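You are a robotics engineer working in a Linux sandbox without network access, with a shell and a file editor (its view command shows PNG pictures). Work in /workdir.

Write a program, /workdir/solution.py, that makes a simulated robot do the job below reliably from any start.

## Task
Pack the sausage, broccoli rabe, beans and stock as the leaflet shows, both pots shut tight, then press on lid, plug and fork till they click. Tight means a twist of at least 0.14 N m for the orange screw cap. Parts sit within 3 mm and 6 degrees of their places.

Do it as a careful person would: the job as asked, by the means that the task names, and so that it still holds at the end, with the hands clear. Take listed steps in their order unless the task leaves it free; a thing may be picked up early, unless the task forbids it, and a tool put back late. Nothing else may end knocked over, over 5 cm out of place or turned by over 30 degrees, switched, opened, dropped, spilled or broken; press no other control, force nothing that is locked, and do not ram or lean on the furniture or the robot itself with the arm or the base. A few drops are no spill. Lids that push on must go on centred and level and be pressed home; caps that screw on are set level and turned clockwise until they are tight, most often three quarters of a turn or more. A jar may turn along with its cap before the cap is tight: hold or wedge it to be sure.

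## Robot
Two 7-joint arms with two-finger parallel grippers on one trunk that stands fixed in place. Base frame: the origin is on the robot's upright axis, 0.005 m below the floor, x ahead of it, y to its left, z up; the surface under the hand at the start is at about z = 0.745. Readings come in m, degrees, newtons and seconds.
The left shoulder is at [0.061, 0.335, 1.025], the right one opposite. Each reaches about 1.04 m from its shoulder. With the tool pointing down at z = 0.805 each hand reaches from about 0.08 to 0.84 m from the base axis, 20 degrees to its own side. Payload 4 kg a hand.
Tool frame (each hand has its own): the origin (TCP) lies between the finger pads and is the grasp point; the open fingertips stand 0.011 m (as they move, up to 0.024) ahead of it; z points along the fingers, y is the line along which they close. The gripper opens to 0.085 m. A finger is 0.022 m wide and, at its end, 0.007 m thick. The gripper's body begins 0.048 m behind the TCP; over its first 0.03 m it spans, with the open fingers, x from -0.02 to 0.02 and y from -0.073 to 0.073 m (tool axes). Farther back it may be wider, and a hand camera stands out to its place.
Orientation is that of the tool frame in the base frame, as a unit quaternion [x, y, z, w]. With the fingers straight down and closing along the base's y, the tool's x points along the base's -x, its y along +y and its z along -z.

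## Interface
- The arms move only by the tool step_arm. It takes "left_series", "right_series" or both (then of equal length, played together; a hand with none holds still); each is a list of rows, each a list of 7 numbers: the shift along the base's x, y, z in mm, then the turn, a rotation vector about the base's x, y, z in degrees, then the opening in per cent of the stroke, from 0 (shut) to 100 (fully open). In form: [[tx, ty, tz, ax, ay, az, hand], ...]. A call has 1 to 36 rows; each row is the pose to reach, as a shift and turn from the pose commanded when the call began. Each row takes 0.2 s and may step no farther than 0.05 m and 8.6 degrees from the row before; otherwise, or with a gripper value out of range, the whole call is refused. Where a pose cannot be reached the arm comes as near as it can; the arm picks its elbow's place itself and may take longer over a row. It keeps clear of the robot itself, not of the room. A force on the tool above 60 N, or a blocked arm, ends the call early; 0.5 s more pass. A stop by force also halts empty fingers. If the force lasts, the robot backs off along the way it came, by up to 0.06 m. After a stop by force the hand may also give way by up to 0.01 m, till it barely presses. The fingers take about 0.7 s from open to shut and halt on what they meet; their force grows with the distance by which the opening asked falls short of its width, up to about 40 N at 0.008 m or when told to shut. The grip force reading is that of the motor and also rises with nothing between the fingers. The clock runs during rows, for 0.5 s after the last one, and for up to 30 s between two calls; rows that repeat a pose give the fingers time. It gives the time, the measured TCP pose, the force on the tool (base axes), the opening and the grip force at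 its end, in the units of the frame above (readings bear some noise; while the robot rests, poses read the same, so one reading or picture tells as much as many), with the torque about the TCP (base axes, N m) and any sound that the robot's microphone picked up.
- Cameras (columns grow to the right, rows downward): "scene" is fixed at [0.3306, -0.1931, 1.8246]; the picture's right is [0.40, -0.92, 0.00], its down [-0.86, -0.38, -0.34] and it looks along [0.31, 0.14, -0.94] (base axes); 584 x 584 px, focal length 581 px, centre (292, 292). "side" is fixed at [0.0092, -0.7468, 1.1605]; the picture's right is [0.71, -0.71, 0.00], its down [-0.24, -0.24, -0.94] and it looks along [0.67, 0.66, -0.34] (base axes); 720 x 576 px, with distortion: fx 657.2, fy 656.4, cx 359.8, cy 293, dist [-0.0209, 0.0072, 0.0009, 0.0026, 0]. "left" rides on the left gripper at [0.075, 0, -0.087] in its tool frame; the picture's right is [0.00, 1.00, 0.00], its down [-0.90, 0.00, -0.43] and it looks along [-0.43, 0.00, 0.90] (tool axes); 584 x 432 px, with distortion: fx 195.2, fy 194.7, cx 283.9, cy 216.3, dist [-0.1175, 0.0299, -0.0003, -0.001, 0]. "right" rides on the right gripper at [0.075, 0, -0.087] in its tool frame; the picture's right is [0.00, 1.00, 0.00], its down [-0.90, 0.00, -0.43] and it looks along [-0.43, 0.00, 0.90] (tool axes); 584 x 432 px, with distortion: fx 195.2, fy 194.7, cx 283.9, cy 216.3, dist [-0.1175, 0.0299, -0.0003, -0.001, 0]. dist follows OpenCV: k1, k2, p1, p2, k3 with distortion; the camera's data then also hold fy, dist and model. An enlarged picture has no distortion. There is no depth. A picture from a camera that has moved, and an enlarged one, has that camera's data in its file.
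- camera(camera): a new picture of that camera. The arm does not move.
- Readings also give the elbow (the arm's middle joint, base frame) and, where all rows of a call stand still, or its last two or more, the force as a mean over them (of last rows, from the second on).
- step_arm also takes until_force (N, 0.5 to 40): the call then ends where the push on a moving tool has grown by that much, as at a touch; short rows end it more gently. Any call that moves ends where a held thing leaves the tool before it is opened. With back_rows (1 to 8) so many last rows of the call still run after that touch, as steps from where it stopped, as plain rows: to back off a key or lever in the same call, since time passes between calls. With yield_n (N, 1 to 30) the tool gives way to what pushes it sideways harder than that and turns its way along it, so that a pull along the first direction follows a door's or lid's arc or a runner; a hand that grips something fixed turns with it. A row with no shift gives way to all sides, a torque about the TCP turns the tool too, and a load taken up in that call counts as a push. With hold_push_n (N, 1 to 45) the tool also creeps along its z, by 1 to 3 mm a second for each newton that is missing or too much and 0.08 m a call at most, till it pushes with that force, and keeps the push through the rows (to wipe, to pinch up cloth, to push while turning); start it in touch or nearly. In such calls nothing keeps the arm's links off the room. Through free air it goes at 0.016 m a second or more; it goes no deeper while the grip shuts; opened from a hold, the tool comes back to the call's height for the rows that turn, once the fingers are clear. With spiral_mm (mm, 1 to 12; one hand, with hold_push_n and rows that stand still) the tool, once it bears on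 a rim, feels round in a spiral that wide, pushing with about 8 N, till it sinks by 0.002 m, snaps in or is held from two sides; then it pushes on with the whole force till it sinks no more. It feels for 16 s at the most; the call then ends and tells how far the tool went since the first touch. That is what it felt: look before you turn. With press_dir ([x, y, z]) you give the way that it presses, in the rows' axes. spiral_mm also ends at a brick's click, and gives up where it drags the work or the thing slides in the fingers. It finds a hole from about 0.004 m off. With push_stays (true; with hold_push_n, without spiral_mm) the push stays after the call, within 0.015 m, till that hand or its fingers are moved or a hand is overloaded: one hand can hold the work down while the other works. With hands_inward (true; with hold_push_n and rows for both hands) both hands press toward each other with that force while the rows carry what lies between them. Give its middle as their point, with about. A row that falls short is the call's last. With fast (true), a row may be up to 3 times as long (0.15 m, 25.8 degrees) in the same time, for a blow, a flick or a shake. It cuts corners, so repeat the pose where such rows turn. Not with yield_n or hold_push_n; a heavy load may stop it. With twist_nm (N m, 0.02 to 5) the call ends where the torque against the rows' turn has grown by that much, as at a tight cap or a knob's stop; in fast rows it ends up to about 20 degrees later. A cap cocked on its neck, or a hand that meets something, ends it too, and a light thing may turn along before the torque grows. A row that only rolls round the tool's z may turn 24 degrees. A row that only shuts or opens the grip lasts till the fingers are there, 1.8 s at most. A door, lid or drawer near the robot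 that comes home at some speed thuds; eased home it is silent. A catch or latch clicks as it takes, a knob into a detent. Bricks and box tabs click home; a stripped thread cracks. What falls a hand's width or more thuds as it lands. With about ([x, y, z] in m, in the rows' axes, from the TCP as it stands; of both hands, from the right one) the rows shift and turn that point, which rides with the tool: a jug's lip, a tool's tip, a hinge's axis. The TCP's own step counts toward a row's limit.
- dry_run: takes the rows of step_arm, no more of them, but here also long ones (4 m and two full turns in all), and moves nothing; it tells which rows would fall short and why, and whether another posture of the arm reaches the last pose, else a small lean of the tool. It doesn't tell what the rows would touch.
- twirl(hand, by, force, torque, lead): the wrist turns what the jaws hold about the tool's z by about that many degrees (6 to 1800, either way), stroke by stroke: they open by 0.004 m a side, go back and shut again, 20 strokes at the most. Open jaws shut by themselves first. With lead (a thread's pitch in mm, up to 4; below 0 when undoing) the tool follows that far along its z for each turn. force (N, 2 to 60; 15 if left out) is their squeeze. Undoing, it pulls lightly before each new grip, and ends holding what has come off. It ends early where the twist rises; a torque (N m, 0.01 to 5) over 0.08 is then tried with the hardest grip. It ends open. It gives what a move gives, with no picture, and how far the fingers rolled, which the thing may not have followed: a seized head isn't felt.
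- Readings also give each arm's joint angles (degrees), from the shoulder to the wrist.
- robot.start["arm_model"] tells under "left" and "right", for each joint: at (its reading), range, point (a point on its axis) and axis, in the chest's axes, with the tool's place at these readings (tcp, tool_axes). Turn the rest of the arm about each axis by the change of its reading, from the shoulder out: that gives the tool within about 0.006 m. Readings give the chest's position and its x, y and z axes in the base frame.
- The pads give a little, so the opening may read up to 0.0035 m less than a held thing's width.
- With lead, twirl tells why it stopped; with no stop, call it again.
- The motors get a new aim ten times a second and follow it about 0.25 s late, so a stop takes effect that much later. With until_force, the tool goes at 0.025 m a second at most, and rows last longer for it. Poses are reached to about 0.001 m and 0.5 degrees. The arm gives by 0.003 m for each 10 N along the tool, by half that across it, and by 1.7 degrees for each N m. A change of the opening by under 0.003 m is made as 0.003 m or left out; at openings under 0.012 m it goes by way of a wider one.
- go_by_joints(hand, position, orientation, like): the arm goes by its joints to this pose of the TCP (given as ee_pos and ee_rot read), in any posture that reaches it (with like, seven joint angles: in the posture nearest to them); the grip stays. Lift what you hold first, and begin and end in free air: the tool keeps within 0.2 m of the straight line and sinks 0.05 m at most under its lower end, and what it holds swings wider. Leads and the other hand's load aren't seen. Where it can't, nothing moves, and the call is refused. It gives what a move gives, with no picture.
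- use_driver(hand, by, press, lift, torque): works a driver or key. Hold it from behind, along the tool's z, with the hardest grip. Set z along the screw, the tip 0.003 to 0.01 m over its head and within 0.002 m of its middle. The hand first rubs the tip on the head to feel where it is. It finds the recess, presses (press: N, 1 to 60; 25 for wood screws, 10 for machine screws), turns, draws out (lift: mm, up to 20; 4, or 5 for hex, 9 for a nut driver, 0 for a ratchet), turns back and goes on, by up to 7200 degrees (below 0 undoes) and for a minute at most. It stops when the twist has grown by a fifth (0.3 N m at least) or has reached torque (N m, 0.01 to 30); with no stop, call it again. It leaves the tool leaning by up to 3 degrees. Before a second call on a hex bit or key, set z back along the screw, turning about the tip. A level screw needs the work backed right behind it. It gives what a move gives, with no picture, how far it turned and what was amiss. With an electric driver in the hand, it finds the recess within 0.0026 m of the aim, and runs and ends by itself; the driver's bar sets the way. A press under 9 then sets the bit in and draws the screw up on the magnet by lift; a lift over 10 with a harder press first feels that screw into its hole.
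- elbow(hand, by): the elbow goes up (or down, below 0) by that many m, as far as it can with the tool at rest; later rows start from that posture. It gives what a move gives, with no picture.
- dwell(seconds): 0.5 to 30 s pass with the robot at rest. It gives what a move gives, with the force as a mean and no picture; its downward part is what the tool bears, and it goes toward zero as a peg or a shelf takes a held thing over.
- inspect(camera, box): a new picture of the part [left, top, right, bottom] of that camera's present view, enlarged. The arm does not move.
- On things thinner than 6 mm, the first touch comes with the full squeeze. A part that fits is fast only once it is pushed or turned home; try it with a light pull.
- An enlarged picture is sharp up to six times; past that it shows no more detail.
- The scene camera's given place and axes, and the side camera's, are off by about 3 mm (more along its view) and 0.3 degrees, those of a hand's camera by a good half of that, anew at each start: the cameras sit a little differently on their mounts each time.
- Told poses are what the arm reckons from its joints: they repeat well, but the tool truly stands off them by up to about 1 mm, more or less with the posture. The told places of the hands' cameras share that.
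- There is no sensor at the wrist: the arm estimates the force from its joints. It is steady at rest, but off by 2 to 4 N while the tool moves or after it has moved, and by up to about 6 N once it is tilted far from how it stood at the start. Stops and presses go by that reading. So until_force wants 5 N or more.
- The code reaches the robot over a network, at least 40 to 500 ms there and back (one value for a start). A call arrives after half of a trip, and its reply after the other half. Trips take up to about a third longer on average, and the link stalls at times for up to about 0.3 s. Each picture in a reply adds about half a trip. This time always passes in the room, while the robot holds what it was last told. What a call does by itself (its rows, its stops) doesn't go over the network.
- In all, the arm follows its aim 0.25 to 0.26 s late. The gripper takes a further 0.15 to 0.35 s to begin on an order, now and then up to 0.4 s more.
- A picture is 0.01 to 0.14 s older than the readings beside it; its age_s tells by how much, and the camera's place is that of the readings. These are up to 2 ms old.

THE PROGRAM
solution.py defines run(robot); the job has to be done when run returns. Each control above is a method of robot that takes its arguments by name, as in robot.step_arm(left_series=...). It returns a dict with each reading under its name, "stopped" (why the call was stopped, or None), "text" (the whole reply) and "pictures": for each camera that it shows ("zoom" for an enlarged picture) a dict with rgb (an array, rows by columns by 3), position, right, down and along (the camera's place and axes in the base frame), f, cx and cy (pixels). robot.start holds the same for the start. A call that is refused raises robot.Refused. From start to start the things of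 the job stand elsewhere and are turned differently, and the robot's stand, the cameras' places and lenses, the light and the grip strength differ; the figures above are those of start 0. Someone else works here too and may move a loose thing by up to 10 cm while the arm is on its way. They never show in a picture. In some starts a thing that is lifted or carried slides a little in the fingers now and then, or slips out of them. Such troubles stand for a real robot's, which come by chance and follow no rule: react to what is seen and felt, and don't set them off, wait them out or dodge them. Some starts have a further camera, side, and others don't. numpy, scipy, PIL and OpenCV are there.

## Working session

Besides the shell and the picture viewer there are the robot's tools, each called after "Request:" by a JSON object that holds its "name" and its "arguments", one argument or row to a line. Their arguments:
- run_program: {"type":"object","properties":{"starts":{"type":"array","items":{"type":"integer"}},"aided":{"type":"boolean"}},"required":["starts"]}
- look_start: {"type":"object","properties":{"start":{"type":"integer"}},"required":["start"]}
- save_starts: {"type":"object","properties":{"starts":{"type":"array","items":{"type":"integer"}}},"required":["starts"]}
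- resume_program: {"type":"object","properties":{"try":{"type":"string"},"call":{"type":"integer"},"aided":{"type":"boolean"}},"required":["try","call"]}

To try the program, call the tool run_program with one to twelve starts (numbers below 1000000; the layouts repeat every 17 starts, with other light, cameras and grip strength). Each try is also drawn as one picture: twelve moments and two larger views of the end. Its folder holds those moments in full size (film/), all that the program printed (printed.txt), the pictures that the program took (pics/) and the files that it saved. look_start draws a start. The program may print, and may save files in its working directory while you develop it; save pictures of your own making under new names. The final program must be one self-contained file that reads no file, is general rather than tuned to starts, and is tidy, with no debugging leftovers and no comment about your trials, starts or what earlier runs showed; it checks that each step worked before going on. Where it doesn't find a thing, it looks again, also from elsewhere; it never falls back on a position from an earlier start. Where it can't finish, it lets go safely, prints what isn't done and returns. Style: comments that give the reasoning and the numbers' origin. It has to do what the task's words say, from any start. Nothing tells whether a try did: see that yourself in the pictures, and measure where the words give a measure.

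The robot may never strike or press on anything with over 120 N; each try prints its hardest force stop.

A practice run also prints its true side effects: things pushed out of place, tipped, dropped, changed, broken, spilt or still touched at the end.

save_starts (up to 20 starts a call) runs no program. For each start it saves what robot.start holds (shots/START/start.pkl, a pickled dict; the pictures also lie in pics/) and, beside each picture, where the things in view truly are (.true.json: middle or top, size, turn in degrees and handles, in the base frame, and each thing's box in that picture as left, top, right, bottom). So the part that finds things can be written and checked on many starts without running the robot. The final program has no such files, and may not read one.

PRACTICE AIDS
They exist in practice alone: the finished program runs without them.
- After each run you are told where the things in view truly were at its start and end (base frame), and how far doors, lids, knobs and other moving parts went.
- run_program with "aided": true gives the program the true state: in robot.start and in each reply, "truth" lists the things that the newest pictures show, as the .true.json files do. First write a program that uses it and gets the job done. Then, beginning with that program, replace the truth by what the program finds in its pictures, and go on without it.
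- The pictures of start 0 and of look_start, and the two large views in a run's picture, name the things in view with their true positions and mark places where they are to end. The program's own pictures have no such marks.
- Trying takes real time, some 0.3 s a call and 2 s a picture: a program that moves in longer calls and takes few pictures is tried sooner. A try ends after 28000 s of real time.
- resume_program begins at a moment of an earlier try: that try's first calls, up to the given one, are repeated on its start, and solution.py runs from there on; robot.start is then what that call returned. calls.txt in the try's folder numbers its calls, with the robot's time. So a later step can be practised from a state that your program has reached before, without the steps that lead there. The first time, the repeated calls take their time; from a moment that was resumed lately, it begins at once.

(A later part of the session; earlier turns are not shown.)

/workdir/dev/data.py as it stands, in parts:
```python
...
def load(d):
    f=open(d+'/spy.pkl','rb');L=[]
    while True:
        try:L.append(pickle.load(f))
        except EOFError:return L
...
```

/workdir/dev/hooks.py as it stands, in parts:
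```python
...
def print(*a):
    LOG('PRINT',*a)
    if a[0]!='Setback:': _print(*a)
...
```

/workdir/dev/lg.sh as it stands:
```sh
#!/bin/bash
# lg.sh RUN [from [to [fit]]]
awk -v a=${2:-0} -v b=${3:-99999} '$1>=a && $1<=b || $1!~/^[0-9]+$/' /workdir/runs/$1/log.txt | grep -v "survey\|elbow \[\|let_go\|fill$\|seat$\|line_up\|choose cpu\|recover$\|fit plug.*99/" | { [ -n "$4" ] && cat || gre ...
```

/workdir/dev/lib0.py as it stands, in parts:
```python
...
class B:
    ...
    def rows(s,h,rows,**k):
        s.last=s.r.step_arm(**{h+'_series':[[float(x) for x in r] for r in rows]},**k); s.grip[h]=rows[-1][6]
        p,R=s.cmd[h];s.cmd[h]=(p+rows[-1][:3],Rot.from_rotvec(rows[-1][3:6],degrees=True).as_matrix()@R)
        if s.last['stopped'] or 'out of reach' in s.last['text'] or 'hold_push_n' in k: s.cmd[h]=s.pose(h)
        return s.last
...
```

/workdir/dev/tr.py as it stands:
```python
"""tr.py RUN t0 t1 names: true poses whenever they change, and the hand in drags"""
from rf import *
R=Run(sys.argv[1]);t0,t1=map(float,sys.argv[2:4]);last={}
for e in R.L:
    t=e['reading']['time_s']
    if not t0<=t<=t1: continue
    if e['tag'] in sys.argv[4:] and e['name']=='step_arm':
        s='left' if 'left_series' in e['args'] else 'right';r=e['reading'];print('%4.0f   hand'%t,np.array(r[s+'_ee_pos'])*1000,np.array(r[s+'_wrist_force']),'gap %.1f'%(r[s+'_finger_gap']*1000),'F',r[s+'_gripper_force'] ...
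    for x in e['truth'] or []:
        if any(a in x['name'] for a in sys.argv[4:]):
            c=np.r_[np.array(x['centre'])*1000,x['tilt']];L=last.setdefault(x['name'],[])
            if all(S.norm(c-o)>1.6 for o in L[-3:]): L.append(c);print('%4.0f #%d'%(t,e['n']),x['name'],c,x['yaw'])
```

```bash
cd /workdir; cat src/60_bench.py | tail -n +271
```

```text
                cost = costs[index] + drop / 2
                if best and cost >= best[0]:
                    break
                room = min(self.room(shift(z=drop) @ tool, gap, others) for tool in tools[:, index])
                cost += max((2 if leaving else 7) - room, 0)
                if room > 0.3 and (not best or cost < best[0]) and self.room(
                        tools[0, index], hold.width, [] if leaving else others) > -0.5:
                    best = cost, shift(z=drop) @ pose @ turns[index]
        return best

    def plan(self, arms, thing, goal, placing, spare=6.0):
        """The best plan to bring a thing to a pose in one grip, or None."""
        others, best = self.others(thing), None
        for grip, arm in itertools.product(grips(thing.kind, placing), arms):
            if best and grip.cost >= best.cost:
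                break
            take = self.stance(arm, thing.kind, grip, thing.pose, others, False, spare)
            leave = take and self.stance(arm, thing.kind, grip, goal, others, True, spare / 2)
            if leave and (not best or grip.cost + take[0] + leave[0] < best.cost):
                best = Plan(grip.cost + take[0] + leave[0], arm, grip, take[1], leave[1], goal)
        return best

    def bare(self, kind, pose):
        """Whether the scene picture shows table, board or a known part all round a thing's foot."""
        view = self.overview
        foot = apply(pose, kind.shell[::4] * (1 + 8 / kind.bounds[1] * [1, 1, 0]))
        tones = view.tones(view.colours(foot[None]))[0]
        return ((np.maximum(WOOD.match(tones) * (foot[:, 2] > self.level + 6), BLUE.match(tones)) > 0.3)
                | view.under(view.covered, view.pixels(foot))).mean() > 0.95

    def spots(self, thing, kind):
        """(clearance, pose) for the free spots to set a thing down, on the table or the board."""
        if kind is LID:       # too large for those, but it lies well across the open box
            return [(30, self.box.pose @ shift(z=RIM) @ turn(z=angle))
                    for angle in (-45, 45, -90, 90, -135, 135)]
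        if kind is DIVIDER:   # it stands nowhere but in its rack
            return [(30, rack.pose @ slot) for rack in self.all(RACK) for slot in IN_RACK
                    if all(apart(rack.pose @ slot, other.pose) > 15
                           for other in self.all(DIVIDER) if other is not thing)]
        others, found = self.others(thing), []
        for x, y, angle in grid(range(250, 800, 25), range(-550, 551, 25),
                                range(0, min(kind.period, 180) or 1, 45)):
            pose = shift(x, y, self.level) @ turn(z=angle + heading(thing.pose[:3, 0]))
            boards = [board for board in self.all(BOARD) if (np.abs(apply(
                inv(board.pose) @ pose, kind.shell)) < BOARD.bounds[1] - 8)[:, :2].all()]
            pose = shift(z=BOARD.height * len(boards)) @ pose
            room = self.bare(kind, pose) and self.clearance(
                apply(pose, kind.shell), [other for other in others if other not in boards])
            if room > 10:
                found += [(room, pose @ turn(z=end)) for end in range(0, kind.period or 1, 180)]
        return found

    def refuge(self, arm, thing, grip):
        """Where a held thing can be put down: where it was taken, else on the nearest free spot.
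        A divider would fall over anywhere but in its rack."""
        spots = sorted((spot for _, spot in self.spots(thing, thing.kind)),
                       key=lambda spot: apart(spot, thing.pose))
        ways = (self.stance(arm, thing.kind, grip, pose, self.others(thing), True, 0)
                for pose in [thing.pose] * (thing.kind is not DIVIDER) + spots[:60])
        return next(filter(None, ways), (0, thing.pose))[1]

    def relay(self, arms, thing, goal):
        """A plan that brings a thing to a free spot from which it can go on to its goal: for
        the other hand to take it, or for a new grip. A fallen part is stood up there, the hand
        leaning one way to take it and the other to leave it; failing that, it is laid down so
        that it can be. The lid may have to be turned round by stages."""
        def awkward(spot):
            return max(abs(nearest(arms, end).polar(spot[1])[1] - 500)
                       for end in (thing.pose, goal)) - 8 * spot[0]

        def by_way_of(kind, onward):
            spots = [pose for _, pose in sorted(self.spots(thing, kind), key=awkward)]
            plans = []
            for spot in spots[:12] + spots[12::len(spots) // 80 * 2 + 1]:
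                then = onward(Thing(kind, spot))
                first = then and self.plan(
                    arms, thing, spot if kind is thing.kind else spot @ inv(thing.kind.rest), False)
                if first:
                    first.cost += then.cost + 6
                    plans.append(first)
                    if len(plans) == 4:
                        break
            return min(plans, key=lambda plan: plan.cost, default=None)

        rest, kind = self.without(thing), thing.kind
        if kind in PASSED:
            return by_way_of(kind, lambda part: rest.plan_hand_over(arms, part, goal))
        plan = by_way_of(kind.part, lambda part: rest.plan(arms, part, goal, True, 12))
        if not plan and kind.upright:
            return by_way_of(kind, lambda part: rest.plan(arms, part, part.pose @ inv(kind.rest),
                                                          False, 25))
        if not plan and kind is LID:
            return next(filter(None, (self.plan(arms, thing, spot, False)
                                      for _, spot in self.spots(thing, LID))), None)
        return plan

    def plan_hand_over(self, arms, thing, goal):
        """A plan to hold a fallen part out to the other hand, which brings it to its goal. Each
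        hand leans to its side by half the turn that the part needs. They meet in front of the
        box, where the table is under them; the more they lean, the higher, for the forearms."""
        def ways(arm, kind, pose, leaving):
            found = ((grip, self.stance(arm, kind, grip, pose, others, leaving, 3))
                     for grip in grips(kind, True))
            return [Plan(grip.cost + way[0], arm, grip, way[1], way[1], goal) for grip, way
                    in itertools.islice(((grip, way) for grip, way in found if way), 6)]

        def room_between(*tools):
            one, other = (apply(tool, hand_points(round(plan.grip.hold.free + 8))[::3])
                          for tool, plan in zip(tools, (first, then)))
            return KDTree(one).query(other, distance_upper_bound=20)[0].min()

        part, others, plans = thing.kind.upright, self.others(thing), []
        (x, y), half = self.box.pose[:2, 3], tilt(thing.kind.rest) / 2
        meeting = shift(min(x - 170, 520), np.clip(y, -120, 120), self.level + 60 + 2 * half)
        for giver, taker in (arms, arms[::-1]):
            firsts = ways(giver, thing.kind, thing.pose, False)
            for first, then, end in itertools.product(
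                    firsts, firsts and ways(taker, part, goal, True), (0, 180)):
                askew = inv(first.take) @ thing.pose        # how it leans between the jaws
                slope = lean(askew[:3, 2])
                offer = meeting @ turn(x=-half * giver.outward) @ turn(z=end) @ turn(*-slope / 2)
                held = offer @ shift(*askew[:3, 3]) @ turn(*slope) @ thing.kind.rest
                tool = offer @ first.grip.pose
                if held[2, 2] < -0.1:       # on its side it looks alike either way up
                    held = held @ shift(z=part.height) @ turn(x=180)
                for spin in range(0, 360, part.period or 90) if tool[0, 0] > 0 else ():
                    take = held @ turn(z=spin)
                    if giver.reaches(tool) and taker.reaches(take @ then.grip.pose, 0, 15):
                        room = min(room_between(tool, take @ then.grip.pose), 20)
                        cost = (first.cost + then.cost + 20 - room
                                + abs(taker.twist(take @ then.grip.pose)) / 30)
                        if room > 4:
                            plans.append(replace(first, cost=cost, leave=offer,
                                                 then=replace(then, take=take)))
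        return min(plans, key=lambda plan: plan.cost, default=None)

    def way_out(self, arms, thing, arm, tool):
        """The shortest shift along its ground, with the tool on top of it, after which a thing
        that is hemmed in can be taken; else the one that gives it most room. What may roll goes
        lengthwise only. The rack is light enough to be pushed ahead a little, if it has to be."""
        def after(way):
            return [Thing(RACK, shift(*way * pushed) @ other.pose) if other.kind is RACK else other
                    for other in self.others(thing)]

        kind, shell = thing.kind, apply(shift(z=2) @ thing.pose, thing.kind.shell)
        rolls = kind is SAUSAGE or kind.period and kind.upright and not kind.upright.period
        tight, ways = min(self.clearance(shell, self.others(thing)), 1) - 1.5, []
        for (far, pushed), side in itertools.product(
                ((15, 0), (30, 0), (50, 0), (15, 1), (30, 1), (STRAY, 1), (75, 0), (110, 0)),
                range(0, 360, 180 if rolls else 30)):
            way = apply(turn(z=heading(thing.pose[:3, 0]) + side), [far, 0, 0])
            end = shift(*way * 0.9) @ thing.pose
            flat = shift(z=self.level - end[2, 3]) @ levelled(end)
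            if self.clearance(apply(flat, kind.shell), after(way)) > 0:     # it comes off its prop
                end = flat
            if (arm.reaches(shift(*way) @ tool)
                    and (self.in_box(thing) or far <= STRAY or self.bare(kind, end))
                    and not any(pushed and apart(shift(*way) @ rack.pose, rack.home) > STRAY + 4
                                for rack in self.all(RACK))
                    and all(self.clearance(shell + part, after(part)) > tight
                            and self.room(shift(*part) @ tool, 0, after(part)) > -1
                            for part in np.linspace(way, way / 4, 4))):
                if any(self.stance(hand, kind, grip, end, after(way), False, 10)
                       for grip in grips(kind, True) for hand in arms):
                    return way
                ways.append((self.clearance(shell + way + [0, 0, 20], after(way)) - far / 10, way))
        return max(ways, key=lambda pair: pair[0], default=(0, None))[1]

    def choose(self, arms, places):
        """The next move toward filling one of these places: a thing, a plan, and the place,
        which is None if the thing only goes to a free spot for now. A part that lies astray in
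        the box goes first, as it is in the others' way."""
        pairs = [(thing, place) for place in places for thing in self.all(place.kind)]
        moves = []
        for thing, place in [pair for pair in pairs if self.in_box(pair[0])] or pairs:
            goal = self.box.pose @ place.pose
            plan = (self.plan_hand_over(arms, thing, goal) if thing.kind in PASSED else
                    None if thing.kind.upright else self.plan(arms, thing, goal, True))
            cost = plan.cost if plan else 1000
            if self.in_box(thing) or thing.kind is DIVIDER:     # one isn't carried over the other
                cost += apart(thing.pose, goal if self.in_box(thing) else self.box.pose) / 2
            moves.append((cost, thing, plan, place))
        _, thing, plan, place = min(moves, key=lambda move: move[0])
        # A bundle that leans can't be taken squarely enough, so it first goes on the flat.
        if plan and thing.kind is BUNDLE and tilt(thing.pose) > 0.5:
            plan.cost += 100
        if not plan or plan.cost > (100 if plan.then or self.in_box(thing) else 12):
            relay = self.relay(arms, thing, self.box.pose @ place.pose)
            if relay and (not plan or relay.cost < plan.cost):
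                return thing, relay, None
        return thing, plan, place

    def plan_slide(self, arms, goal):
        """A plan to slide the box to a pose; its contents go along."""
        kind, on_box = self.box_sign()
        kind = LID if kind is LID else BOX
        take, leave = self.box.pose @ on_box, goal @ on_box
        others = [thing for thing in self.others(self.box) if thing.kind is not kind]
        plans = [Plan(grip.cost + abs(arm.twist(take @ grip.pose)) / 60, arm, grip, take, leave, goal)
                 for grip, arm in itertools.product(grips(kind, True), arms)
                 if arm.reaches(np.array([take, leave]) @ grip.pose, HOVER, 4).all()
                 and self.room(take @ grip.pose, min(grip.hold.free + 8, STROKE), others) > 2]
        return min(plans, key=lambda plan: plan.cost, default=None)

    def without(self, thing):
        bench = copy.copy(self)
        bench.things = [other for other in self.things if other is not thing]
        return bench

    def effort(self, arms, box):
        """What the remaining work in and right beside the box would cost, were it to stand there.
        What can't be got at counts 100."""
        def cost_of(part, others, leaving):
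            return next((grip.cost + way[0] for grip in grips(part.kind, True)
                         for arm in arms if (way := self.stance(
                             arm, part.kind, grip, part.pose, others, leaving, 5))), 100)

        others = [*self.all(LEAFLET), Thing(BOX, box),
                  *(Thing(place.kind, box @ place.pose) for place in self.packed)]
        total = sum(cost_of(part, others + self.all(BOARD), False) for part in self.things
                    if (part.examined or part.kind in (DIVIDER, SAUSAGE, FORK))
                    and not self.in_box(part)
                    and self.clearance(apply(part.pose, part.kind.shell), others) < 25)
        for place in PLACES:
            if place not in self.packed:
                others.append(Thing(place.kind, box @ place.pose))
                total += cost_of(others[-1], others[:-1], True)
        return total

    def handier(self, arms):
        """A pose nearer the robot to which the box can slide so that more of its places come
        within reach, or None. Short slides are preferred: they need not be undone."""
        box = self.box
        best = (self.effort(arms, box.pose) - 50, None)
        if best[0] < 50:
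            return None
        others = [thing for thing in self.things if thing is not box]
        for far, side, angle in grid((25, 42, 70, 100), (0, -30, 30, -60, 60, -135, 135, 180),
                                     (0, -10, 10, -22, 22)):
            way = np.r_[apply(turn(z=heading(-box.pose[:2, 3]) + side), [far, 0, 0]), 0, 0, angle]
            if all(self.clearance(apply(moved(box.pose, way * share), BOX.shell), others) > 7 * share
                   for share in (1, 0.65, 0.3)) and self.plan_slide(arms, moved(box.pose, way)):
                pose = moved(box.pose, way)
                cost = self.effort(arms, pose) + abs(angle) / 3 + 25 * (far > STRAY)
                best = min(best, (cost, pose), key=lambda pair: pair[0])
        return best[1]
```

```bash
cd /workdir/dev; export OMP_NUM_THREADS=1; python sum.py 036 2>&1 | grep -E '^(12|5|2) '; ls ../runs/036_start12; tail -5 ../runs/036_start12/printed.txt
```

```text
2 (L2) div/l1=0.0.. bro/r1 [231 bro lost] E:bro(z11 e1 t0/0) bro/r2 [285 DROP 15] k E:Bro(z5 e1 t180/171) Bro/l7 ? Bro/r7 HAND=0.5 bro/r3 [491 DROP 13] k E:Bro(z4 e1 t180/180) DRAG E:Bro(z4 e1 t180/180) DRAG E:Bro(z5 e1 t180/180) DRAG E:Bro(z4 e1 t180/180) DRAG E:Bro(z5 e1 t180/180) Bro/r11 HAND=0.7 sto/l0 [890 DROP 8] k E:STO(z10 e2 t109/108) DRAG E:STO(z9 e1 t108/106) DRAG E:STO(z8 e14 t72/106) DRAG E:STO(z9 e1 t107/106) DRAG E:STO(z9 e1 t109/107) DRAG E:STO(z9 e1 t107/106) DRAG E:STO(z8 e1 t110/107) bea/l1 [1180 DROP 10] k E:bea(z0 e1 t0/0) [1225 SKIP] NOTDONE [1246 JUDGE 16 sau brocc[1.3, 1.6, -0.0] y0 t0 sau sau bea stock[0.3, -4.8, 1.0] y0 t107 gre ora box plu for]
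5 (L5) div/l3=0.0. E:bro(z-0 e2 t0/0). bro/r7 [326 DROP 12] k E:BRO(z0 e1 t90/84). BRO/r23 > E:Bro(z12 e2 t180/180) Bro/r12 HAND (603 thud) [605 DROP 16] k E:bro(z21 e2 t33/44) DRAG E:bro(z22 e3 t33/45) DRAG E:bro(z20 e3 t31/44) DRAG E:bro(z23 e6 t28/45) DRAG E:BRO(z4 e1 t90/70) DRAG E:bro(z4 e2 t0/0) DRAG E:BRO(z4 e1 t90/78) [931 SKIP]. bea/l6 [1047 DROP 12] k SWEEP k E:bea(z50 e1 t5/4). ora/r3 [1363 DROP 12] k E:ora(z54 e2 t17/16). (1561 left the) gre/l6 [1593 DROP 5] k E:gre(z-0 e1 t0/0). NOTDONE [1732 JUDGE 16 sau brocc[-10.3, -11.9, -0.0] y0 t0 sau brocc[16.0, 8.5, 6.0] y0 t79 sau brocc[-1.0, 4.5, -0.0] y0 t0 box plu for]
12 (L12) div/l2=0.0. bro/r2 ? E:bro(z-0 e1 t0/0) bro/r2 [222 DROP 10] k E:bro(z12 e1 t0/0). bro/r2=0.9 DRAG E:bro(z4 e1 t0/0) bro/r11 (412 left the) (417 left the) >... ora/l0 [567 DROP 6] k E:ora(z-0 e1 t0/0). (736 left the) gre/l3 [763 DROP 7] k E:gre(z15 e0 t31/30). NOTDONE [893 JUDGE 16 sau sau brocc[2.5, -0.8, -0.0] y0 t0 sau brocc[1.6, 1.2, -0.0] y0 t0 box plu for]
bench.pkl
calls.txt
film
film.png
fits.pkl
log.txt
pics
printed.txt
solution.py
spy.pkl
Not done (stop): box lid, plug, fork
```

```bash
cd /workdir/dev; export OMP_NUM_THREADS=1; ./lg.sh 036_start12 280 500 | cut -c1-220 | head -90
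```

```text
 281 pick -> gap 37.2 F 6.0 cost 1.29 [-42.3 654.7 790.7 0 0 -3.0] drop 0
 290 lower -> True [-0.7 0.3 -0.8 -0.1 -0.1 -0.2] F [1.1 1.2 0.9] gap 37.2
 295 check -> 0.12 [0.1 -0.3 0.1 0 0 0]
 295 pick ===== broccoli rabe right cost 2.3 [10.2 605.1 791.6 0 0 5.6] [42.1 679.6 783.4 0 0 13.5]
 320 lower -> True [0.2 -0.1 0 -0.1 0.2 -0.4] F [0.4 -1.5 -0.1] gap 61.2
 322 lower -> True [-0.2 0 -0.1 -0.1 0.2 0.1] F [0.9 -1.3 -0.1] gap 61.2
 330 pick -> gap 35.5 F 5.3 cost 2.28 [10.2 601.2 790.2 0 0 6.1] drop 0
 340 lower -> True [0.2 -0.2 0.1 0.1 0.1 -0.1] F [1.2 -0.6 0.8] gap 35.5
 344 check -> 0.87 [-2.6 0.6 -0.3 0 0 0]
 344 drag
 354 lower -> True [0.4 -0.2 0.2 0.1 0.1 0.1] F [1.1 -1.1 0.3] gap 0
 358 examine broccoli rabe [564.0 127.1 745.1]
 379 examine -> broccoli rabe z 4.04 err [-0.3 0.5 0.7] tilt 0/0
 389 pick ===== broccoli rabe right cost 11.23 [11.2 752.2 781.2 0.5 -10.0 3.0] [44.3 542.0 781.2 0 -10.0 0]
 408 lower -> True [-0.2 0 0.4 0.2 0.1 -0.2] F [1.2 -0.4 -0.7] gap 61.9
 410 lower -> True [0.1 -0.1 -0.2 0.2 0.1 0] F [1.1 -0.1 -1.2] gap 61.9
 412 #227 step_arm ['stopped in row 3 (right hand): the held thing left the tool']
 417 #230 step_arm ['stopped in row 3 (right hand): the held thing left the tool']
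 427 pick -> gap 33.6 F 8.8 cost 3.75 [11.1 749.3 781.4 0.8 -9.9 3.4] drop 0
 427 set_down
 437 lower -> True [0.8 0.2 1.2 0 0.2 -0.2] F [0.5 -0.2 2.6] gap 33.1
 440 pick ===== broccoli rabe left cost 1.49 [-35.7 480.1 779.7 0 0 4.9] [-16.8 637.5 783.9 0 0 -17.6]
 465 lower -> True [-0.1 -0.3 -0.2 -0.3 0.1 -0.3] F [0.3 1.2 0.8] gap 61.9
 467 lower -> True [0.2 0.4 -0.1 -0.4 0 0] F [0.3 0.9 1.5] gap 61.9
 470 pick -> gap 36.7 F 5.9 cost 1.52 [-35.7 479.8 779.7 0 0 5.3] drop 0
 479 lower -> True [0.1 -0.4 -0.3 0 -0.2 0] F [1.3 0.6 0.6] gap 36.7
 483 check -> 0.15 [0.2 0.4 -0.1 0 0 0.1]
 483 pick ===== stock pot left cost 0.14 [-44.0 432.3 798.1 0 0 -0.3] [-27.1 594.8 801.9 0 0 -7.3]
 495 lower -> True [0.1 -0.2 -0.1 -0.3 0 -0.4] F [1.1 -0.3 1.3] gap 61.2
 497 lower -> True [0.1 -0.3 0 -0.3 0 0] F [1.6 -0.2 1.6] gap 61.2
 500 pick -> gap 34.3 F 24.5 cost 0.31 [-44.1 431.3 798.8 0 0 1.5] drop 0
```

```bash
cd /workdir; cat src/30_arm.py
```

```text
# ---------------------------------------------------------------------------------------- arms

DOWN = turn(x=180)          # fingers straight down, camera toward +x
STROKE = 85.0
PAD_HALF = 11.0             # half a finger's width
PAD_THICK = 7.5
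WRIST = 309.6               # from the wrist's centre to the TCP, by the arm model
SPAN = (252.0, 729.0)       # shoulder to wrist with the elbow just inside its range of 2..145
TWIST_LIMIT = 160.0         # the last joint stops at 175
BEND_LIMIT = 108.0          # the wrist bends to 117
UPPER_ARM, FOREARM = 420.8, 314.3


def tip_ahead(gap):
    """How far the fingertips stand ahead of the TCP: they swing on 57.5 mm links, from 11 mm
    when open to 24 mm when shut."""
    return np.sqrt(57.5 ** 2 - (gap / 2 - 5.7) ** 2) - 33.0


def hand_pieces(gap):
    """The corners of the gripper's convex pieces in the tool frame, as its camera shows them:
    a pad, its narrower back, and the knuckle that flares out from 38 mm above the tip."""
    tip, inner = tip_ahead(gap), gap / 2
    finger = [grid((-PAD_HALF, PAD_HALF), (inner, inner + PAD_THICK), (tip, tip - 37.5)),
              grid((-7.5, 7.5), (inner + PAD_THICK, inner + 13.3), (tip - 6.5, tip - 38)),
              np.vstack([grid((-13.5, 13.5), (inner + 2, inner + 13.3), [tip - 38]),
                         grid((-13.5, 13.5), (inner + 2, inner + 31.5), [tip - 48])]),
              np.vstack([grid((-20, 20), (inner + 2, inner + 31.5), [tip - 48]),
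                         grid((-20, 20), (5, max(63, inner + 31.5)), [-80])])]
    return finger + [piece * [1, -1, 1] for piece in finger] + [
        grid((-20, 20), (-40, 40), (-48, -80))]


@lru_cache(maxsize=None)
def hand_points(gap):
    """Points on the hand for clearance checks: close enough on the fingers that no rib of the
    box fits between two of them, sparser on the palm, the wrist and the camera."""
    points = []
    for piece in hand_pieces(gap):
        for a, b in itertools.combinations(range(8), 2):
            if a ^ b in (1, 2, 4):
                low = min(piece[a, 2], piece[b, 2]) > tip_ahead(gap) - 49
                count = int(norm(piece[a] - piece[b]) / (3.5 if low else 12)) + 2
                points.append(np.linspace(piece[a], piece[b], count))
    camera = grid((-23, 0, 23), (-23, 0, 23), (2, -26))
    points += [rings((40, -78), (48, -130), (48, -190), (48, -250), count=10),
               apply(shift(75, 0, -87) @ turn(y=-25.5), camera)]
    return np.unique(np.vstack(points).round(2), axis=0)


class Arm:
    """One arm. It keeps the commanded pose, because rows count from that and not from the
    measured one."""

    def __init__(self, robot, side):
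        self.robot, self.side = robot, side
        self.reading = robot.start
        self.aim, self.opening = self.pose, min(self.gap, STROKE)
        self.clicks = 0
        self.hold = None        # how the jaws last shut on a part
        self.outward = outward = 1 if side == "left" else -1
        self.shoulder = np.array([60.0, 330.0 * outward, 1024.7])
        # Beside the trunk the arm hides nothing of the table from the scene camera.
        self.home = shift(250, 650 * outward, 1000) @ turn(z=60 * outward) @ DOWN

    def read(self, name):
        return np.array(self.reading[f"{self.side}_{name}"], float)

    @property
    def pose(self):
        pose = shift(*self.read("ee_pos") * 1000)
        pose[:3, :3] = Rotation.from_quat(self.read("ee_rot")).as_matrix()
        return pose

    @property
    def gap(self):
        return float(self.read("finger_gap")) * 1000

    @property
    def force(self):
        return self.read("wrist_force")

    def twist(self, poses):
        """The tool's turn against the line from the shoulder: near enough the last joint's."""
        yaw = np.arctan2(poses[..., 1, 0] + poses[..., 0, 1], poses[..., 0, 0] - poses[..., 1, 1])
        return wrap(np.degrees(yaw) - heading(poses[..., :3, 3] - self.shoulder))

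    def polar(self, pose):
        """Azimuth, radius and height about the shoulder, then the tool's lean and twist."""
        offset = pose[:2, 3] - self.shoulder[:2]
        tipped = lean(apply(turn(z=-heading(offset)), -pose[:3, 2]))
        return np.r_[heading(offset), norm(offset), pose[2, 3], tipped[:2], self.twist(pose)]

    def from_polar(self, azimuth, radius, height, lean_x, lean_y, twist):
        return (shift(*self.shoulder[:2]) @ turn(z=azimuth) @ shift(radius, 0, height)
                @ turn(lean_x, lean_y) @ turn(z=twist) @ DOWN)

    def wrist(self, poses):
        return poses[..., :3, 3] - WRIST * poses[..., :3, 2] - self.shoulder

    def reaches(self, poses, rise=0.0, spare=0.0):
        """Whether each pose, and the one that much above it, can be had with the elbow up."""
        wrist = self.wrist(poses)
        spans = norm([wrist, wrist + [0, 0, rise]], axis=-1)
        span = np.clip(spans[0], *SPAN)[..., None]
        along = wrist / span
        up = np.array([0, 0, 1.0]) - along[..., 2:] * along
        cos = (FOREARM ** 2 + span ** 2 - UPPER_ARM ** 2) / (2 * FOREARM * span)
        forearm = cos * along - np.sqrt(1 - cos ** 2) * up / norm(up, axis=-1, keepdims=True)
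        return (((spans > SPAN[0] + spare) & (spans < SPAN[1] - spare)).all(0)
                & ((forearm * poses[..., :3, 2]).sum(-1) > np.cos(np.radians(BEND_LIMIT)))
                & (np.abs(self.twist(poses)) < TWIST_LIMIT - spare))

    def within_reach(self, pose):
        """The pose, drawn level toward the shoulder or away from it as far as the arm needs."""
        wrist = self.wrist(pose)
        span = np.clip(norm(wrist), SPAN[0] + 2, SPAN[1] - 2)
        level = np.sqrt(span ** 2 - wrist[2] ** 2)
        return shift(*wrist[:2] * (level / norm(wrist[:2]) - 1)) @ pose

    def follow(self, poses, **guards):
        """Goes through the poses, one row each. False if it was stopped on the way."""
        for first in range(0, len(poses), 24):      # keeps a call's turn under half a circle
            some = poses[first:first + 24]
            rows = [[*map(float, between(self.aim, pose)), float(self.opening / STROKE * 100)]
                    for pose in some]
            self.reading = self.robot.step_arm(**{f"{self.side}_series": rows}, **guards)
            text = self.reading["text"]
            self.clicks += bool(re.search("^heard.*(snap|click)", text, re.MULTILINE))
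            if self.reading["stopped"] or "out of reach" in text:
                self.aim = self.pose
                return False
            self.aim = some[-1]
        return True

    def towards(self, goal, step):
        way = between(self.aim, goal)
        count = int(max(norm(way[:3]) / step, norm(way[3:]) / 7)) + 1
        return [moved(self.aim, way * (row + 1) / count) for row in range(count)]

    def line(self, goal, step=15.0, rest=1, **guards):
        """Goes straight to the goal and rests there for some rows, as the arm follows late."""
        return self.follow(self.towards(goal, step) + [goal] * rest, **guards)

    def route(self, goal, height, inward=0.0):
        """Poses up to the height, round the shoulder and down to the goal, bowed inward by that
        much. Going by azimuth and twist keeps the last joint off its stop; starting and ending
        softly keeps open pots calm."""
        start, end = self.polar(self.aim), self.polar(goal)
        if abs(start[5]) > 140 and start[5] * self.outward * self.read("joint angles")[6] > 0:
            start[5] -= 360 * np.sign(start[5])     # the joint is wound the other way round
        corners = np.array([start, start, end, end])
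        corners[1:3, 2] = np.maximum(corners[1:3, 2], height)
        poses = []
        for a, b, bow in zip(corners, corners[1:], (0, inward, 0)):
            way = b - a
            length = norm([np.radians(way[0]) * max(a[1], b[1]), abs(way[1]) + np.pi * bow, way[2]])
            angle = abs(way[0] + way[5]) + norm(way[3:5]) + abs(way[0]) * np.radians(
                max(norm(a[3:5]), norm(b[3:5])))
            if length > 0.5 or angle > 0.2:
                speed = np.convolve(np.ones(int(max(length / 40, angle / 6.5)) + 1), np.ones(3))
                for share in np.cumsum(speed) / speed.sum():
                    polar = a + way * share
                    polar[1] -= bow * np.sin(np.pi * share)
                    poses.append(self.within_reach(self.from_polar(*polar)))
        return poses + [goal] * 2

    def lower(self, goal, slow):
        """Straight down to the goal or to a touch, the last stretch at 7 mm a second so that the
        touch is gentle. 6 N is just above what the force reading strays by."""
        slow = np.clip(self.aim[2, 3] - goal[2, 3], 0, slow)
        poses = [shift(z=height) @ goal for height in np.arange(0, slow, 1.4)[::-1]]
        return self.follow(self.towards(shift(z=slow) @ goal, 5) + poses + [goal], until_force=6.0)

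    def rise(self, by):
        return self.line(self.within_reach(shift(z=by) @ self.aim))

    def loaded(self, force):
        """The aim that makes the tool, now just touching, push down with about that force.
        The arm gives by 1 mm for each newton at 870 mm from the shoulder and less nearer in. It
        also gives outward; aiming a third as far inward keeps the box from sliding."""
        azimuth, radius = self.polar(self.aim)[:2]
        depth = force * radius / 870
        return shift(*apply(turn(z=azimuth), [-0.33 * depth, 0, -depth])) @ self.aim

    def push(self, force):
        """Pushes what the jaws hold down, then eases off where it has got to."""
        start = self.aim
        self.line(self.loaded(force), step=4)
        self.line(shift(z=min(self.pose[2, 3] - start[2, 3], 0)) @ start, step=8)

    def press(self, force):
        """One push, too short for the arm to take itself for blocked, and back to a bare touch."""
        start, way = self.aim, between(self.aim, self.loaded(force))
        shares = (0.15, 0.35, 0.55, 0.8, 1, 1, 0.6, 0.3, 0.1, 0)
        if not self.follow([moved(start, way * share) for share in shares]):
            self.line(start)

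    def jaws(self, gap):
        """Sets the opening and waits for the fingers, which may begin up to 0.75 s late."""
        gap = min(gap, STROKE)
        if abs(gap - self.opening) < 0.1:
            return
        self.opening = gap
        self.follow([self.aim] * 3)
        for _ in range(4):
            before = self.gap
            if abs(before - gap) < 1 and self.read("gripper_force") < 3:
                break
            self.follow([self.aim])
            if abs(self.gap - before) < 0.4:
                break

    def grip(self, hold):
        """Shuts the jaws on a part no harder than it needs: a bundle is up to 4 mm narrower one
        way than another. The jaws make no step under 3 mm, so each new try starts from open."""
        self.hold = hold
        for tighter in (0, 1.2, 2.4, 3.6) if hold.squeeze else (0,):
            if tighter:
                self.jaws(hold.free)
            self.jaws(hold.squeeze - tighter)
            if self.read("gripper_force") > 4.6:
                break
        if not self.holds():
            self.jaws(hold.free)
        return self.holds()

    def holds(self):
        return (max(0.87 * self.hold.width - 1.5, 0.6) < self.gap < self.hold.width + 5.5
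                and self.read("gripper_force") > 2)

    def raise_elbow(self):
        """Turning the tool lets the elbow sink sideways; the reach checks assume it is up."""
        if abs(self.read("joint angles")[2]) > 20 and apart(self.aim, self.home) > 20:
            self.reading = self.robot.elbow(hand=self.side, by=0.3)

    def unwind(self):
        """At home: back to the plain posture, shoulder forward and elbow up, if there is a way.
        A move by the joints swings the hand about, so it is made nowhere else."""
        with contextlib.suppress(self.robot.Refused):
            self.reading = self.robot.go_by_joints(
                hand=self.side, position=(self.home[:3, 3] / 1000).tolist(),
                orientation=Rotation.from_matrix(self.home[:3, :3]).as_quat().tolist(),
                like=[-60.0 * self.outward, 11.0, 0.0, 103.0, 0.0, 66.0, 0.0])
            self.aim = self.pose if self.reading["stopped"] else self.home
```

```bash
cd /workdir/dev; export OMP_NUM_THREADS=1; cat spy.py | head -60; sed -n 215,245p ../runs/036_start12/calls.txt | cut -c1-250; cat ../src/20_parts.py | sed -n '/^class Hold/,$p' | head -130
```

```text
# ---- development wrapper
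import pickle as _pk, time as _time, traceback as _tb, builtins as _bi
_log=open('log.txt','w')
def LOG(*a): _bi.print('%5.0f'%_Spy.t,*[np.round(x,1).tolist() if isinstance(x,np.ndarray) else round(float(x),2) if isinstance(x,(float,np.floating)) else x for x in a],file=_log,flush=True)
class _Spy:
    t=0;truth=None;me=None
    def __init__(s,r): s.r=r;s.start=r.start;s.Refused=r.Refused;s.n=0;s.last=r.start;s.f=open('spy.pkl','wb');_Spy.me=s;s.tag=''
    def __getattr__(s,name):
        def call(**k):
            try: o=getattr(s.r,name)(**k)
            except s.r.Refused as e: LOG('REFUSED',name,str(e)[:200]);raise
            s.n+=1
            if 'left_ee_pos' in o:
                s.last=o;_Spy.t=o['time_s']
                x=[l.split('; the commanded')[0] for l in o['text'].split('\n') if not l.startswith(('left_','right_','chest','time_s','stops so')) and 'joints allow' not in l and 'as much as was asked' not in l and l]
                if x: LOG('   #%d'%s.n,name,x)
            _pk.dump(dict(n=s.n,name=name,tag=s.tag,args=k,text=o['text'],truth=o.get('truth'),pics={c:{a:b for a,b in p.items() if a!='rgb'} for c,p in (o.get('pictures') or {}).items()},reading={a:b for a,b in s.last.items() if a.startswith(('left_','right_','time'))}),s.f);s.f.flush()
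            if o.get('truth') and o.get('pictures'): _Spy.truth=o['truth']
            return o
        return call
_run=run
def run(robot):
    try: _run(_Spy(robot))
    except Exception: LOG('CRASH',_tb.format_exc())
    LOG('cpu',_time.process_time())
215 389.5 s camera
216 390.2 s inspect
217 393.2 s step_arm
218 398.7 s step_arm
219 400.6 s step_arm
220 402.0 s elbow
221 402.2 s inspect
222 403.6 s step_arm
223 404.8 s step_arm
224 408.1 s step_arm
225 408.3 s inspect
226 410.1 s step_arm
227 412.5 s step_arm
228 413.5 s step_arm
229 415.1 s step_arm
230 417.2 s step_arm
231 418.1 s step_arm
232 419.8 s step_arm
233 421.5 s step_arm
234 422.4 s step_arm
235 424.1 s step_arm
236 426.3 s step_arm
237 427.2 s step_arm
238 432.0 s step_arm
239 436.9 s step_arm
240 438.4 s step_arm
241 440.3 s step_arm
242 442.2 s step_arm
243 447.6 s step_arm
244 449.5 s step_arm
245 450.7 s go_by_joints
class Hold:
    """A way to hold a kind of part."""
    tip: float              # height of the fingertips over the part's foot
    width: float            # what the jaws read on it
    squeeze: float          # the opening asked for; food dents from 7 N, and 2 mm short gives 6
    free: float             # the least opening that lets it go
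    shifts: tuple = (0,)    # where along the pads the part may be taken, the best first
    pitch: float = 45       # how far the hand may lean when it puts the part in its place
    drops: tuple = (0,)     # from how high it may be let go, where the fingers lack room
    aside: float = 0        # how far off the part's middle the jaws meet
    angle: float = 0        # the pads' turn from the part's length
    feel: float = 0         # how much deeper the fingers go if they meet no ground
    cost: float = 0


HOLDS = {
    DIVIDER: [Hold(tip, 3, 0, 12, (0, -25, 25), cost=cost) for tip, cost in ((26, 0), (36, 12))],
    # Right beside the board a sausage can only be taken at half its height.
    SAUSAGE: [Hold(tip, 24, 22, 29, (0, -12, 12, -24, 24), drops=(0, 3, 5, 7, 10, 14), cost=cost)
              for tip, cost in ((7, 0), (13, 12))],
    BUNDLE: [Hold(15, 37.5, 35, 42, drops=(0, 2, 4, 7))],
    BEANS: [Hold(24, 50, 46, 55, pitch=30)],
    STOCK: [Hold(33, 34, 29, 41, pitch=30)],
    POT_LID: [Hold(3, 57, 52, 61, pitch=30)],
    CAP: [Hold(3, 41.5, 35, 46, pitch=20)],
    LID: [Hold(15.5, 13, 0, 22), Hold(15.5, 79, 60, 85, angle=90, cost=8)],     # by its handle
    PLUG: [Hold(9.5, 13, 0, 20)],
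    FORK: [Hold(2.5, 13, 0, 20, (-20,))],       # there the fingers come down between the clips
    BOX: [Hold(38, 2, 0, 12, (18, -70, 90), 30, aside=y) for y in (-86.5, 86.5)],  # by a wall
    # What is to be passed on is held so that the other hand has room: the fork by its head.
    FALLEN[DIVIDER]: [Hold(3, 44, 30, 49, (-45, 45, -65, 65, -77, 77), 20, feel=9)],
    FALLEN[FORK]: [Hold(6, 2, 0, 16, (38,))],
    INVERTED[FORK]: [Hold(2.5, 21, 0, 28, (35,))],
    INVERTED[BUNDLE]: [Hold(10, 37.5, 35, 42)],
    INVERTED[BEANS]: [Hold(22, 48.5, 44, 55)],
    INVERTED[STOCK]: [Hold(30, 41.5, 36, 47)],
    # Where the jaws have no room round a pot's lid, they take it by its wall or by its faces.
    INVERTED[POT_LID]: [Hold(3, 57, 52, 61), Hold(6, 4, 0, 14, aside=26, cost=15)],
    INVERTED[CAP]: [Hold(3, 41.5, 35, 46), Hold(6, 5, 0, 14, aside=17.5, cost=15)],
    FALLEN[POT_LID]: [Hold(13.5, 57, 52, 61, (6,)), Hold(44, 14.5, 9, 24, angle=90, cost=15)],
    FALLEN[CAP]: [Hold(6, 41.5, 35, 46, (6,)), Hold(29, 14.5, 9, 24, angle=90, cost=15)],
    FALLEN[BUNDLE]: [Hold(9, 37.5, 35, 42, (4,)), Hold(13, 28, 26, 36, angle=90, cost=15)],
    FALLEN[BEANS]: [Hold(13, 49.5, 45, 55, (7,))],
    FALLEN[STOCK]: [Hold(9, 41.5, 36, 47, (4,))],
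    FALLEN[PLUG]: [Hold(1.6, 14, 0, 22, (8,)), Hold(2.5, 20, 0, 28, angle=90, cost=15)],
}


@dataclass(frozen=True, eq=False)
class Place:
    """Where a part ends, in the box's axes."""
    kind: Kind
    pose: np.ndarray
    proud: float = 3.0      # how much higher it may stand once it has entered its seat
    push: float = 0.0       # the first push on a part that clicks home


# The leaflet's steps in their order. Within a step the order is free.
STEPS = [
    [Place(DIVIDER, shift(x, 0, FLOOR) @ turn(z=90)) for x in SLOTS],
    [Place(SAUSAGE, shift(-70, lane, FLOOR)) for lane in LANES],
    [Place(BUNDLE, shift(18.8, lane, FLOOR)) for lane in LANES],
    [Place(BEANS, shift(*BEAN_RING, FLOOR)), Place(STOCK, shift(*STOCK_RING, FLOOR))],
    [Place(POT_LID, shift(*BEAN_RING, 30), 4.5, 18), Place(CAP, shift(*STOCK_RING, 37.5), 6.5)],
    [Place(LID, shift(z=LID_TOP - 12.7), 2.7, 30)],
    [Place(PLUG, shift(*VENT, LID_TOP - 3.5), 2.5, 20)],
    [Place(FORK, shift(10, -52, LID_TOP), 6.0, 22)],
]
PLACES = [place for step in STEPS for place in step]

# From close by a camera often sees only the box's long sides; the dividers then fix the rest.
DIVIDED_BOX = Kind("box", BOX.edges + [Edge(TEAL, [apply(place.pose, DIVIDER.points)])
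                                       for place in STEPS[0]], BOX.solids, 360)

HOVER = 60.0        # the hand looks at a part, and comes down on it, from this far above
CAP_START = 40.0    # the cap's first turn, in the jaws; there is no room for them to go round
ON_CAP = 18.0       # the opening at which both fingertips stand on the cap's top
STRAY = 45.0        # how far the box may end from where it stood; the task allows 50
NEAR_ENOUGH = 0.7   # share of the allowed offset; the rest is for the error in measuring it
TIGHT = 0.16        # N m; the task asks for 0.14
```

```bash
cd /workdir/dev; export OMP_NUM_THREADS=1; cat > _t.py <<'E'
import pickle,sys,numpy as np
f=open('../runs/%s/spy.pkl'%sys.argv[1],'rb')
a,b=int(sys.argv[2]),int(sys.argv[3]);s=sys.argv[4]
while True:
    try:e=pickle.load(f)
    except EOFError:break
    if a<=e['n']<=b:
        r=e['reading'];rows=e['args'].get(s+'_series')
        print(e['n'],e['name'],round(r['time_s'],1),'cmd',rows and round(rows[-1][6]*.85,1),len(rows or []),'gap',r[s+'_finger_gap'],'gF',r[s+'_gripper_force'],'F',r[s+'_wrist_force'],np.round(np.array(r[s+'_ee_pos'])*1000,1), [l for l in e['text'].split('\n') if l.startswith(('stopped','heard'))])
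E
python _t.py 036_start12 224 242 right | cut -c1-220;python _t.py 036_start12 190 200 right | cut -c1-220; python tr.py 036_start12 330 445 broccoli | cut -c1-200 | head -40
```

```text
224 step_arm 408.1 cmd 62.0 13 gap 0.0619 gF 0.0 F [1.2, -0.4, -0.7] [ 794.8 -185.6  785.8] []
225 inspect 408.1 cmd None 0 gap 0.0619 gF 0.0 F [1.2, -0.4, -0.7] [ 794.8 -185.6  785.8] []
226 step_arm 410.1 cmd 62.0 5 gap 0.0619 gF 0.0 F [1.1, -0.1, -1.2] [ 795.2 -185.7  781.1] []
227 step_arm 412.5 cmd 35.0 3 gap 0.0376 gF 0.0 F [1.2, -0.2, -0.8] [ 795.3 -185.8  781.4] ['stopped in row 3 (right hand): the held thing left the tool; the commanded pose is now the measured one']
228 step_arm 413.5 cmd 35.0 1 gap 0.0352 gF 0.8 F [1.1, -0.3, -1.5] [ 795.3 -185.8  781.4] []
229 step_arm 415.1 cmd 42.0 3 gap 0.042 gF 0.0 F [1.1, 0.0, -1.2] [ 795.3 -185.8  781.4] []
230 step_arm 417.2 cmd 33.8 3 gap 0.0364 gF 2.1 F [1.1, -0.3, -1.3] [ 795.3 -185.9  781.4] ['stopped in row 3 (right hand): the held thing left the tool; the commanded pose is now the measured one']
231 step_arm 418.1 cmd 33.8 1 gap 0.0343 gF 1.6 F [1.1, -0.2, -1.4] [ 795.3 -185.9  781.4] []
232 step_arm 419.8 cmd 42.0 3 gap 0.0424 gF 0.0 F [1.0, -0.2, -1.1] [ 795.3 -185.9  781.5] []
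233 step_arm 421.5 cmd 32.6 3 gap 0.034 gF 4.7 F [0.9, -0.3, -1.3] [ 795.3 -185.9  781.4] []
234 step_arm 422.4 cmd 32.6 1 gap 0.034 gF 4.2 F [1.1, -0.4, -1.3] [ 795.3 -185.9  781.4] []
235 step_arm 424.1 cmd 42.0 3 gap 0.0424 gF 0.1 F [1.1, -0.1, -1.3] [ 795.3 -185.9  781.5] []
236 step_arm 426.3 cmd 31.4 3 gap 0.0336 gF 8.6 F [1.1, -0.2, -1.4] [ 795.3 -185.9  781.4] []
237 step_arm 427.2 cmd 31.4 1 gap 0.0336 gF 8.8 F [1.1, -0.1, -1.2] [ 795.3 -185.9  781.5] []
238 step_arm 432.0 cmd 31.4 21 gap 0.0331 gF 8.4 F [0.0, -0.9, -0.6] [449.   48.  849.6] []
239 step_arm 436.9 cmd 31.4 21 gap 0.0331 gF 8.7 F [0.5, -0.2, 2.6] [449.4  48.3 781.5] []
240 step_arm 438.4 cmd 42.0 3 gap 0.0424 gF 0.0 F [0.6, -0.2, 1.0] [448.6  47.9 780.1] []
241 step_arm 440.3 cmd 42.0 6 gap 0.0424 gF 0.2 F [-0.1, 0.0, -1.6] [448.7  47.5 840.2] []
242 step_arm 442.2 cmd None 0 gap 0.0424 gF 0.1 F [-0.3, -0.1, -1.5] [448.8  47.6 840.3] []
190 step_arm 340.7 cmd 33.8 1 gap 0.0355 gF 4.8 F [1.2, -0.8, 0.7] [564.9 127.5 786.1] []
191 step_arm 342.4 cmd 42.0 3 gap 0.042 gF 0.1 F [1.0, -0.6, 0.8] [564.9 127.5 786.1] []
192 step_arm 344.3 cmd 42.0 6 gap 0.042 gF 0.0 F [1.0, -0.6, -0.4] [565.2 127.8 845.8] []
193 inspect 344.3 cmd None 0 gap 0.042 gF 0.0 F [1.0, -0.6, -0.4] [565.2 127.8 845.8] []
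194 inspect 344.3 cmd None 0 gap 0.042 gF 0.0 F [1.0, -0.6, -0.4] [565.2 127.8 845.8] []
195 step_arm 346.3 cmd 42.0 2 gap 0.042 gF 0.0 F [0.7, -0.5, -0.5] [564.7 128.9 858.2] []
196 step_arm 348.0 cmd 0.0 3 gap 0.0 gF 28.5 F [0.7, -0.6, -0.4] [564.6 128.9 858. ] []
197 step_arm 348.9 cmd 0.0 1 gap 0.0 gF 28.5 F [0.7, -0.6, -0.5] [564.6 128.9 858. ] []
198 step_arm 353.8 cmd 0.0 21 gap 0.0 gF 28.5 F [1.1, -1.1, 0.3] [564.7 129.5 797.5] []
199 step_arm 354.8 cmd 0.0 2 gap 0.0 gF 30.9 F [0.3, -1.7, 2.8] [564.1 129.3 796.9] []
200 step_arm 355.9 cmd 0.0 2 gap 0.0 gF 30.6 F [0.6, 0.6, 1.8] [563.8 126.7 796.7] []
 330 #184 broccoli rabe bundle [617. 136. 759.   0.] -164.0
 330 #184 broccoli rabe bundle [ 652. -223.  767.    0.] 26.0
 330 #184 broccoli rabe bundle [ 797. -185.  755.    0.] -125.0
 334 #185 broccoli rabe bundle [564. 126. 825.   0.] 65.0
 334 #186 broccoli rabe bundle [617. 136. 759.   0.] -164.0
 336 #188 broccoli rabe bundle [565. 128. 825.   0.] 65.0
 336 #188 broccoli rabe bundle [ 797. -185.  755.    0.] -125.0
 340 #189 broccoli rabe bundle [565. 128. 763.   0.] 65.0
 341 #190 broccoli rabe bundle [617. 136. 759.   0.] -164.0
 342 #191 broccoli rabe bundle [565. 128. 759.   0.] 67.0
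 342 #191 broccoli rabe bundle [ 797. -185.  755.    0.] -125.0
 356 #200 broccoli rabe bundle [564. 125. 759.   0.] 67.0
 358 #201 broccoli rabe bundle [617. 136. 759.   0.] -164.0
 432 #238 broccoli rabe bundle [450.  49. 824.   0.] -95.0
 437 #239 broccoli rabe bundle [450.  50. 756.   0.] -95.0
 438 #240 broccoli rabe bundle [564. 124. 759.   0.] 67.0
 440 #241 broccoli rabe bundle [617. 136. 759.   0.] -164.0
```

```bash
cd /workdir/runs; for r in 02[7-9]_* 03*; do [ -f $r/log.txt ] && awk -v r=$r '/pick =====/{k=$4} /pick -> gap/{if(tolower(k)=="broccoli")print $7,$5,k,r,$1}' $r/log.txt; done | sort -n > /tmp/b.txt; wc -l /tmp/b.txt; tail -25 /tmp/b.txt; awk '{print int($1*2)/2}' /tmp/b.txt | uniq -c; echo; for r in 02[7-9]_* 03*; do [ -f $r/log.txt ] && awk -v r=$r '/pick =====/{k=$4} /pick -> gap/{if(tolower(k)=="sausage")print $7,$5,k,r,$1}' $r/log.txt; done | sort -n > /tmp/s.txt;  awk '{print int($1*2)/2}' /tmp/s.txt | uniq -c; tail -5 /tmp/s.txt
```

```text
319 /tmp/b.txt
9.1 36.0 broccoli 034_start320 422
9.1 36.0 broccoli 035_start324 621
9.1 37.2 broccoli 032_start307 502
9.2 36.7 broccoli 027_start211 379
9.2 37.2 broccoli 027_start204 443
9.3 38.0 broccoli 030_start7 379
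9.3 38.1 Broccoli 036_start2 377
9.3 38.4 broccoli 031_start7 339
9.4 37.2 broccoli 032_start301 481
9.5 34.8 broccoli 032_start302 503
9.6 38.4 Broccoli 036_start15 816
9.8 37.1 broccoli 036_start8 407
9.9 37.2 BROCCOLI 027_start205 788
9.9 38.3 Broccoli 036_start2 791
10.0 35.5 broccoli 032_start306 491
10.0 36.0 broccoli 035_start320 359
10.1 37.6 BROCCOLI 027_start205 738
10.4 36.0 broccoli 031_start1 501
10.5 36.3 broccoli 027_start206 390
10.8 36.4 broccoli 027_start205 626
11.8 38.1 Broccoli 032_start307 935
12.0 37.6 BROCCOLI 027_start211 441
13.0 38.0 broccoli 027_start204 327
13.7 38.0 broccoli 027_start205 580
24.7 35.2 broccoli 030_start7 526
     24 4.5
     70 5
     66 5.5
     35 6
     28 6.5
     26 7
     18 7.5
     12 8
     12 8.5
     12 9
      5 9.5
      4 10
      2 10.5
      1 11.5
      1 12
      1 13
      1 13.5
      1 24.5

      1 4.5
     12 5
     25 5.5
     35 6
     24 6.5
     20 7
     12 7.5
     19 8
     11 8.5
     11 9
      9 9.5
      4 10
      4 10.5
      2 11
      2 11.5
      2 12
      1 13
11.7 24.4 sausage 027_start210 249
11.8 24.9 sausage 030_start16 261
12.2 25.0 sausage 032_start306 285
12.4 25.2 sausage 030_start1 386
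13.3 25.0 sausage 032_start306 333
```

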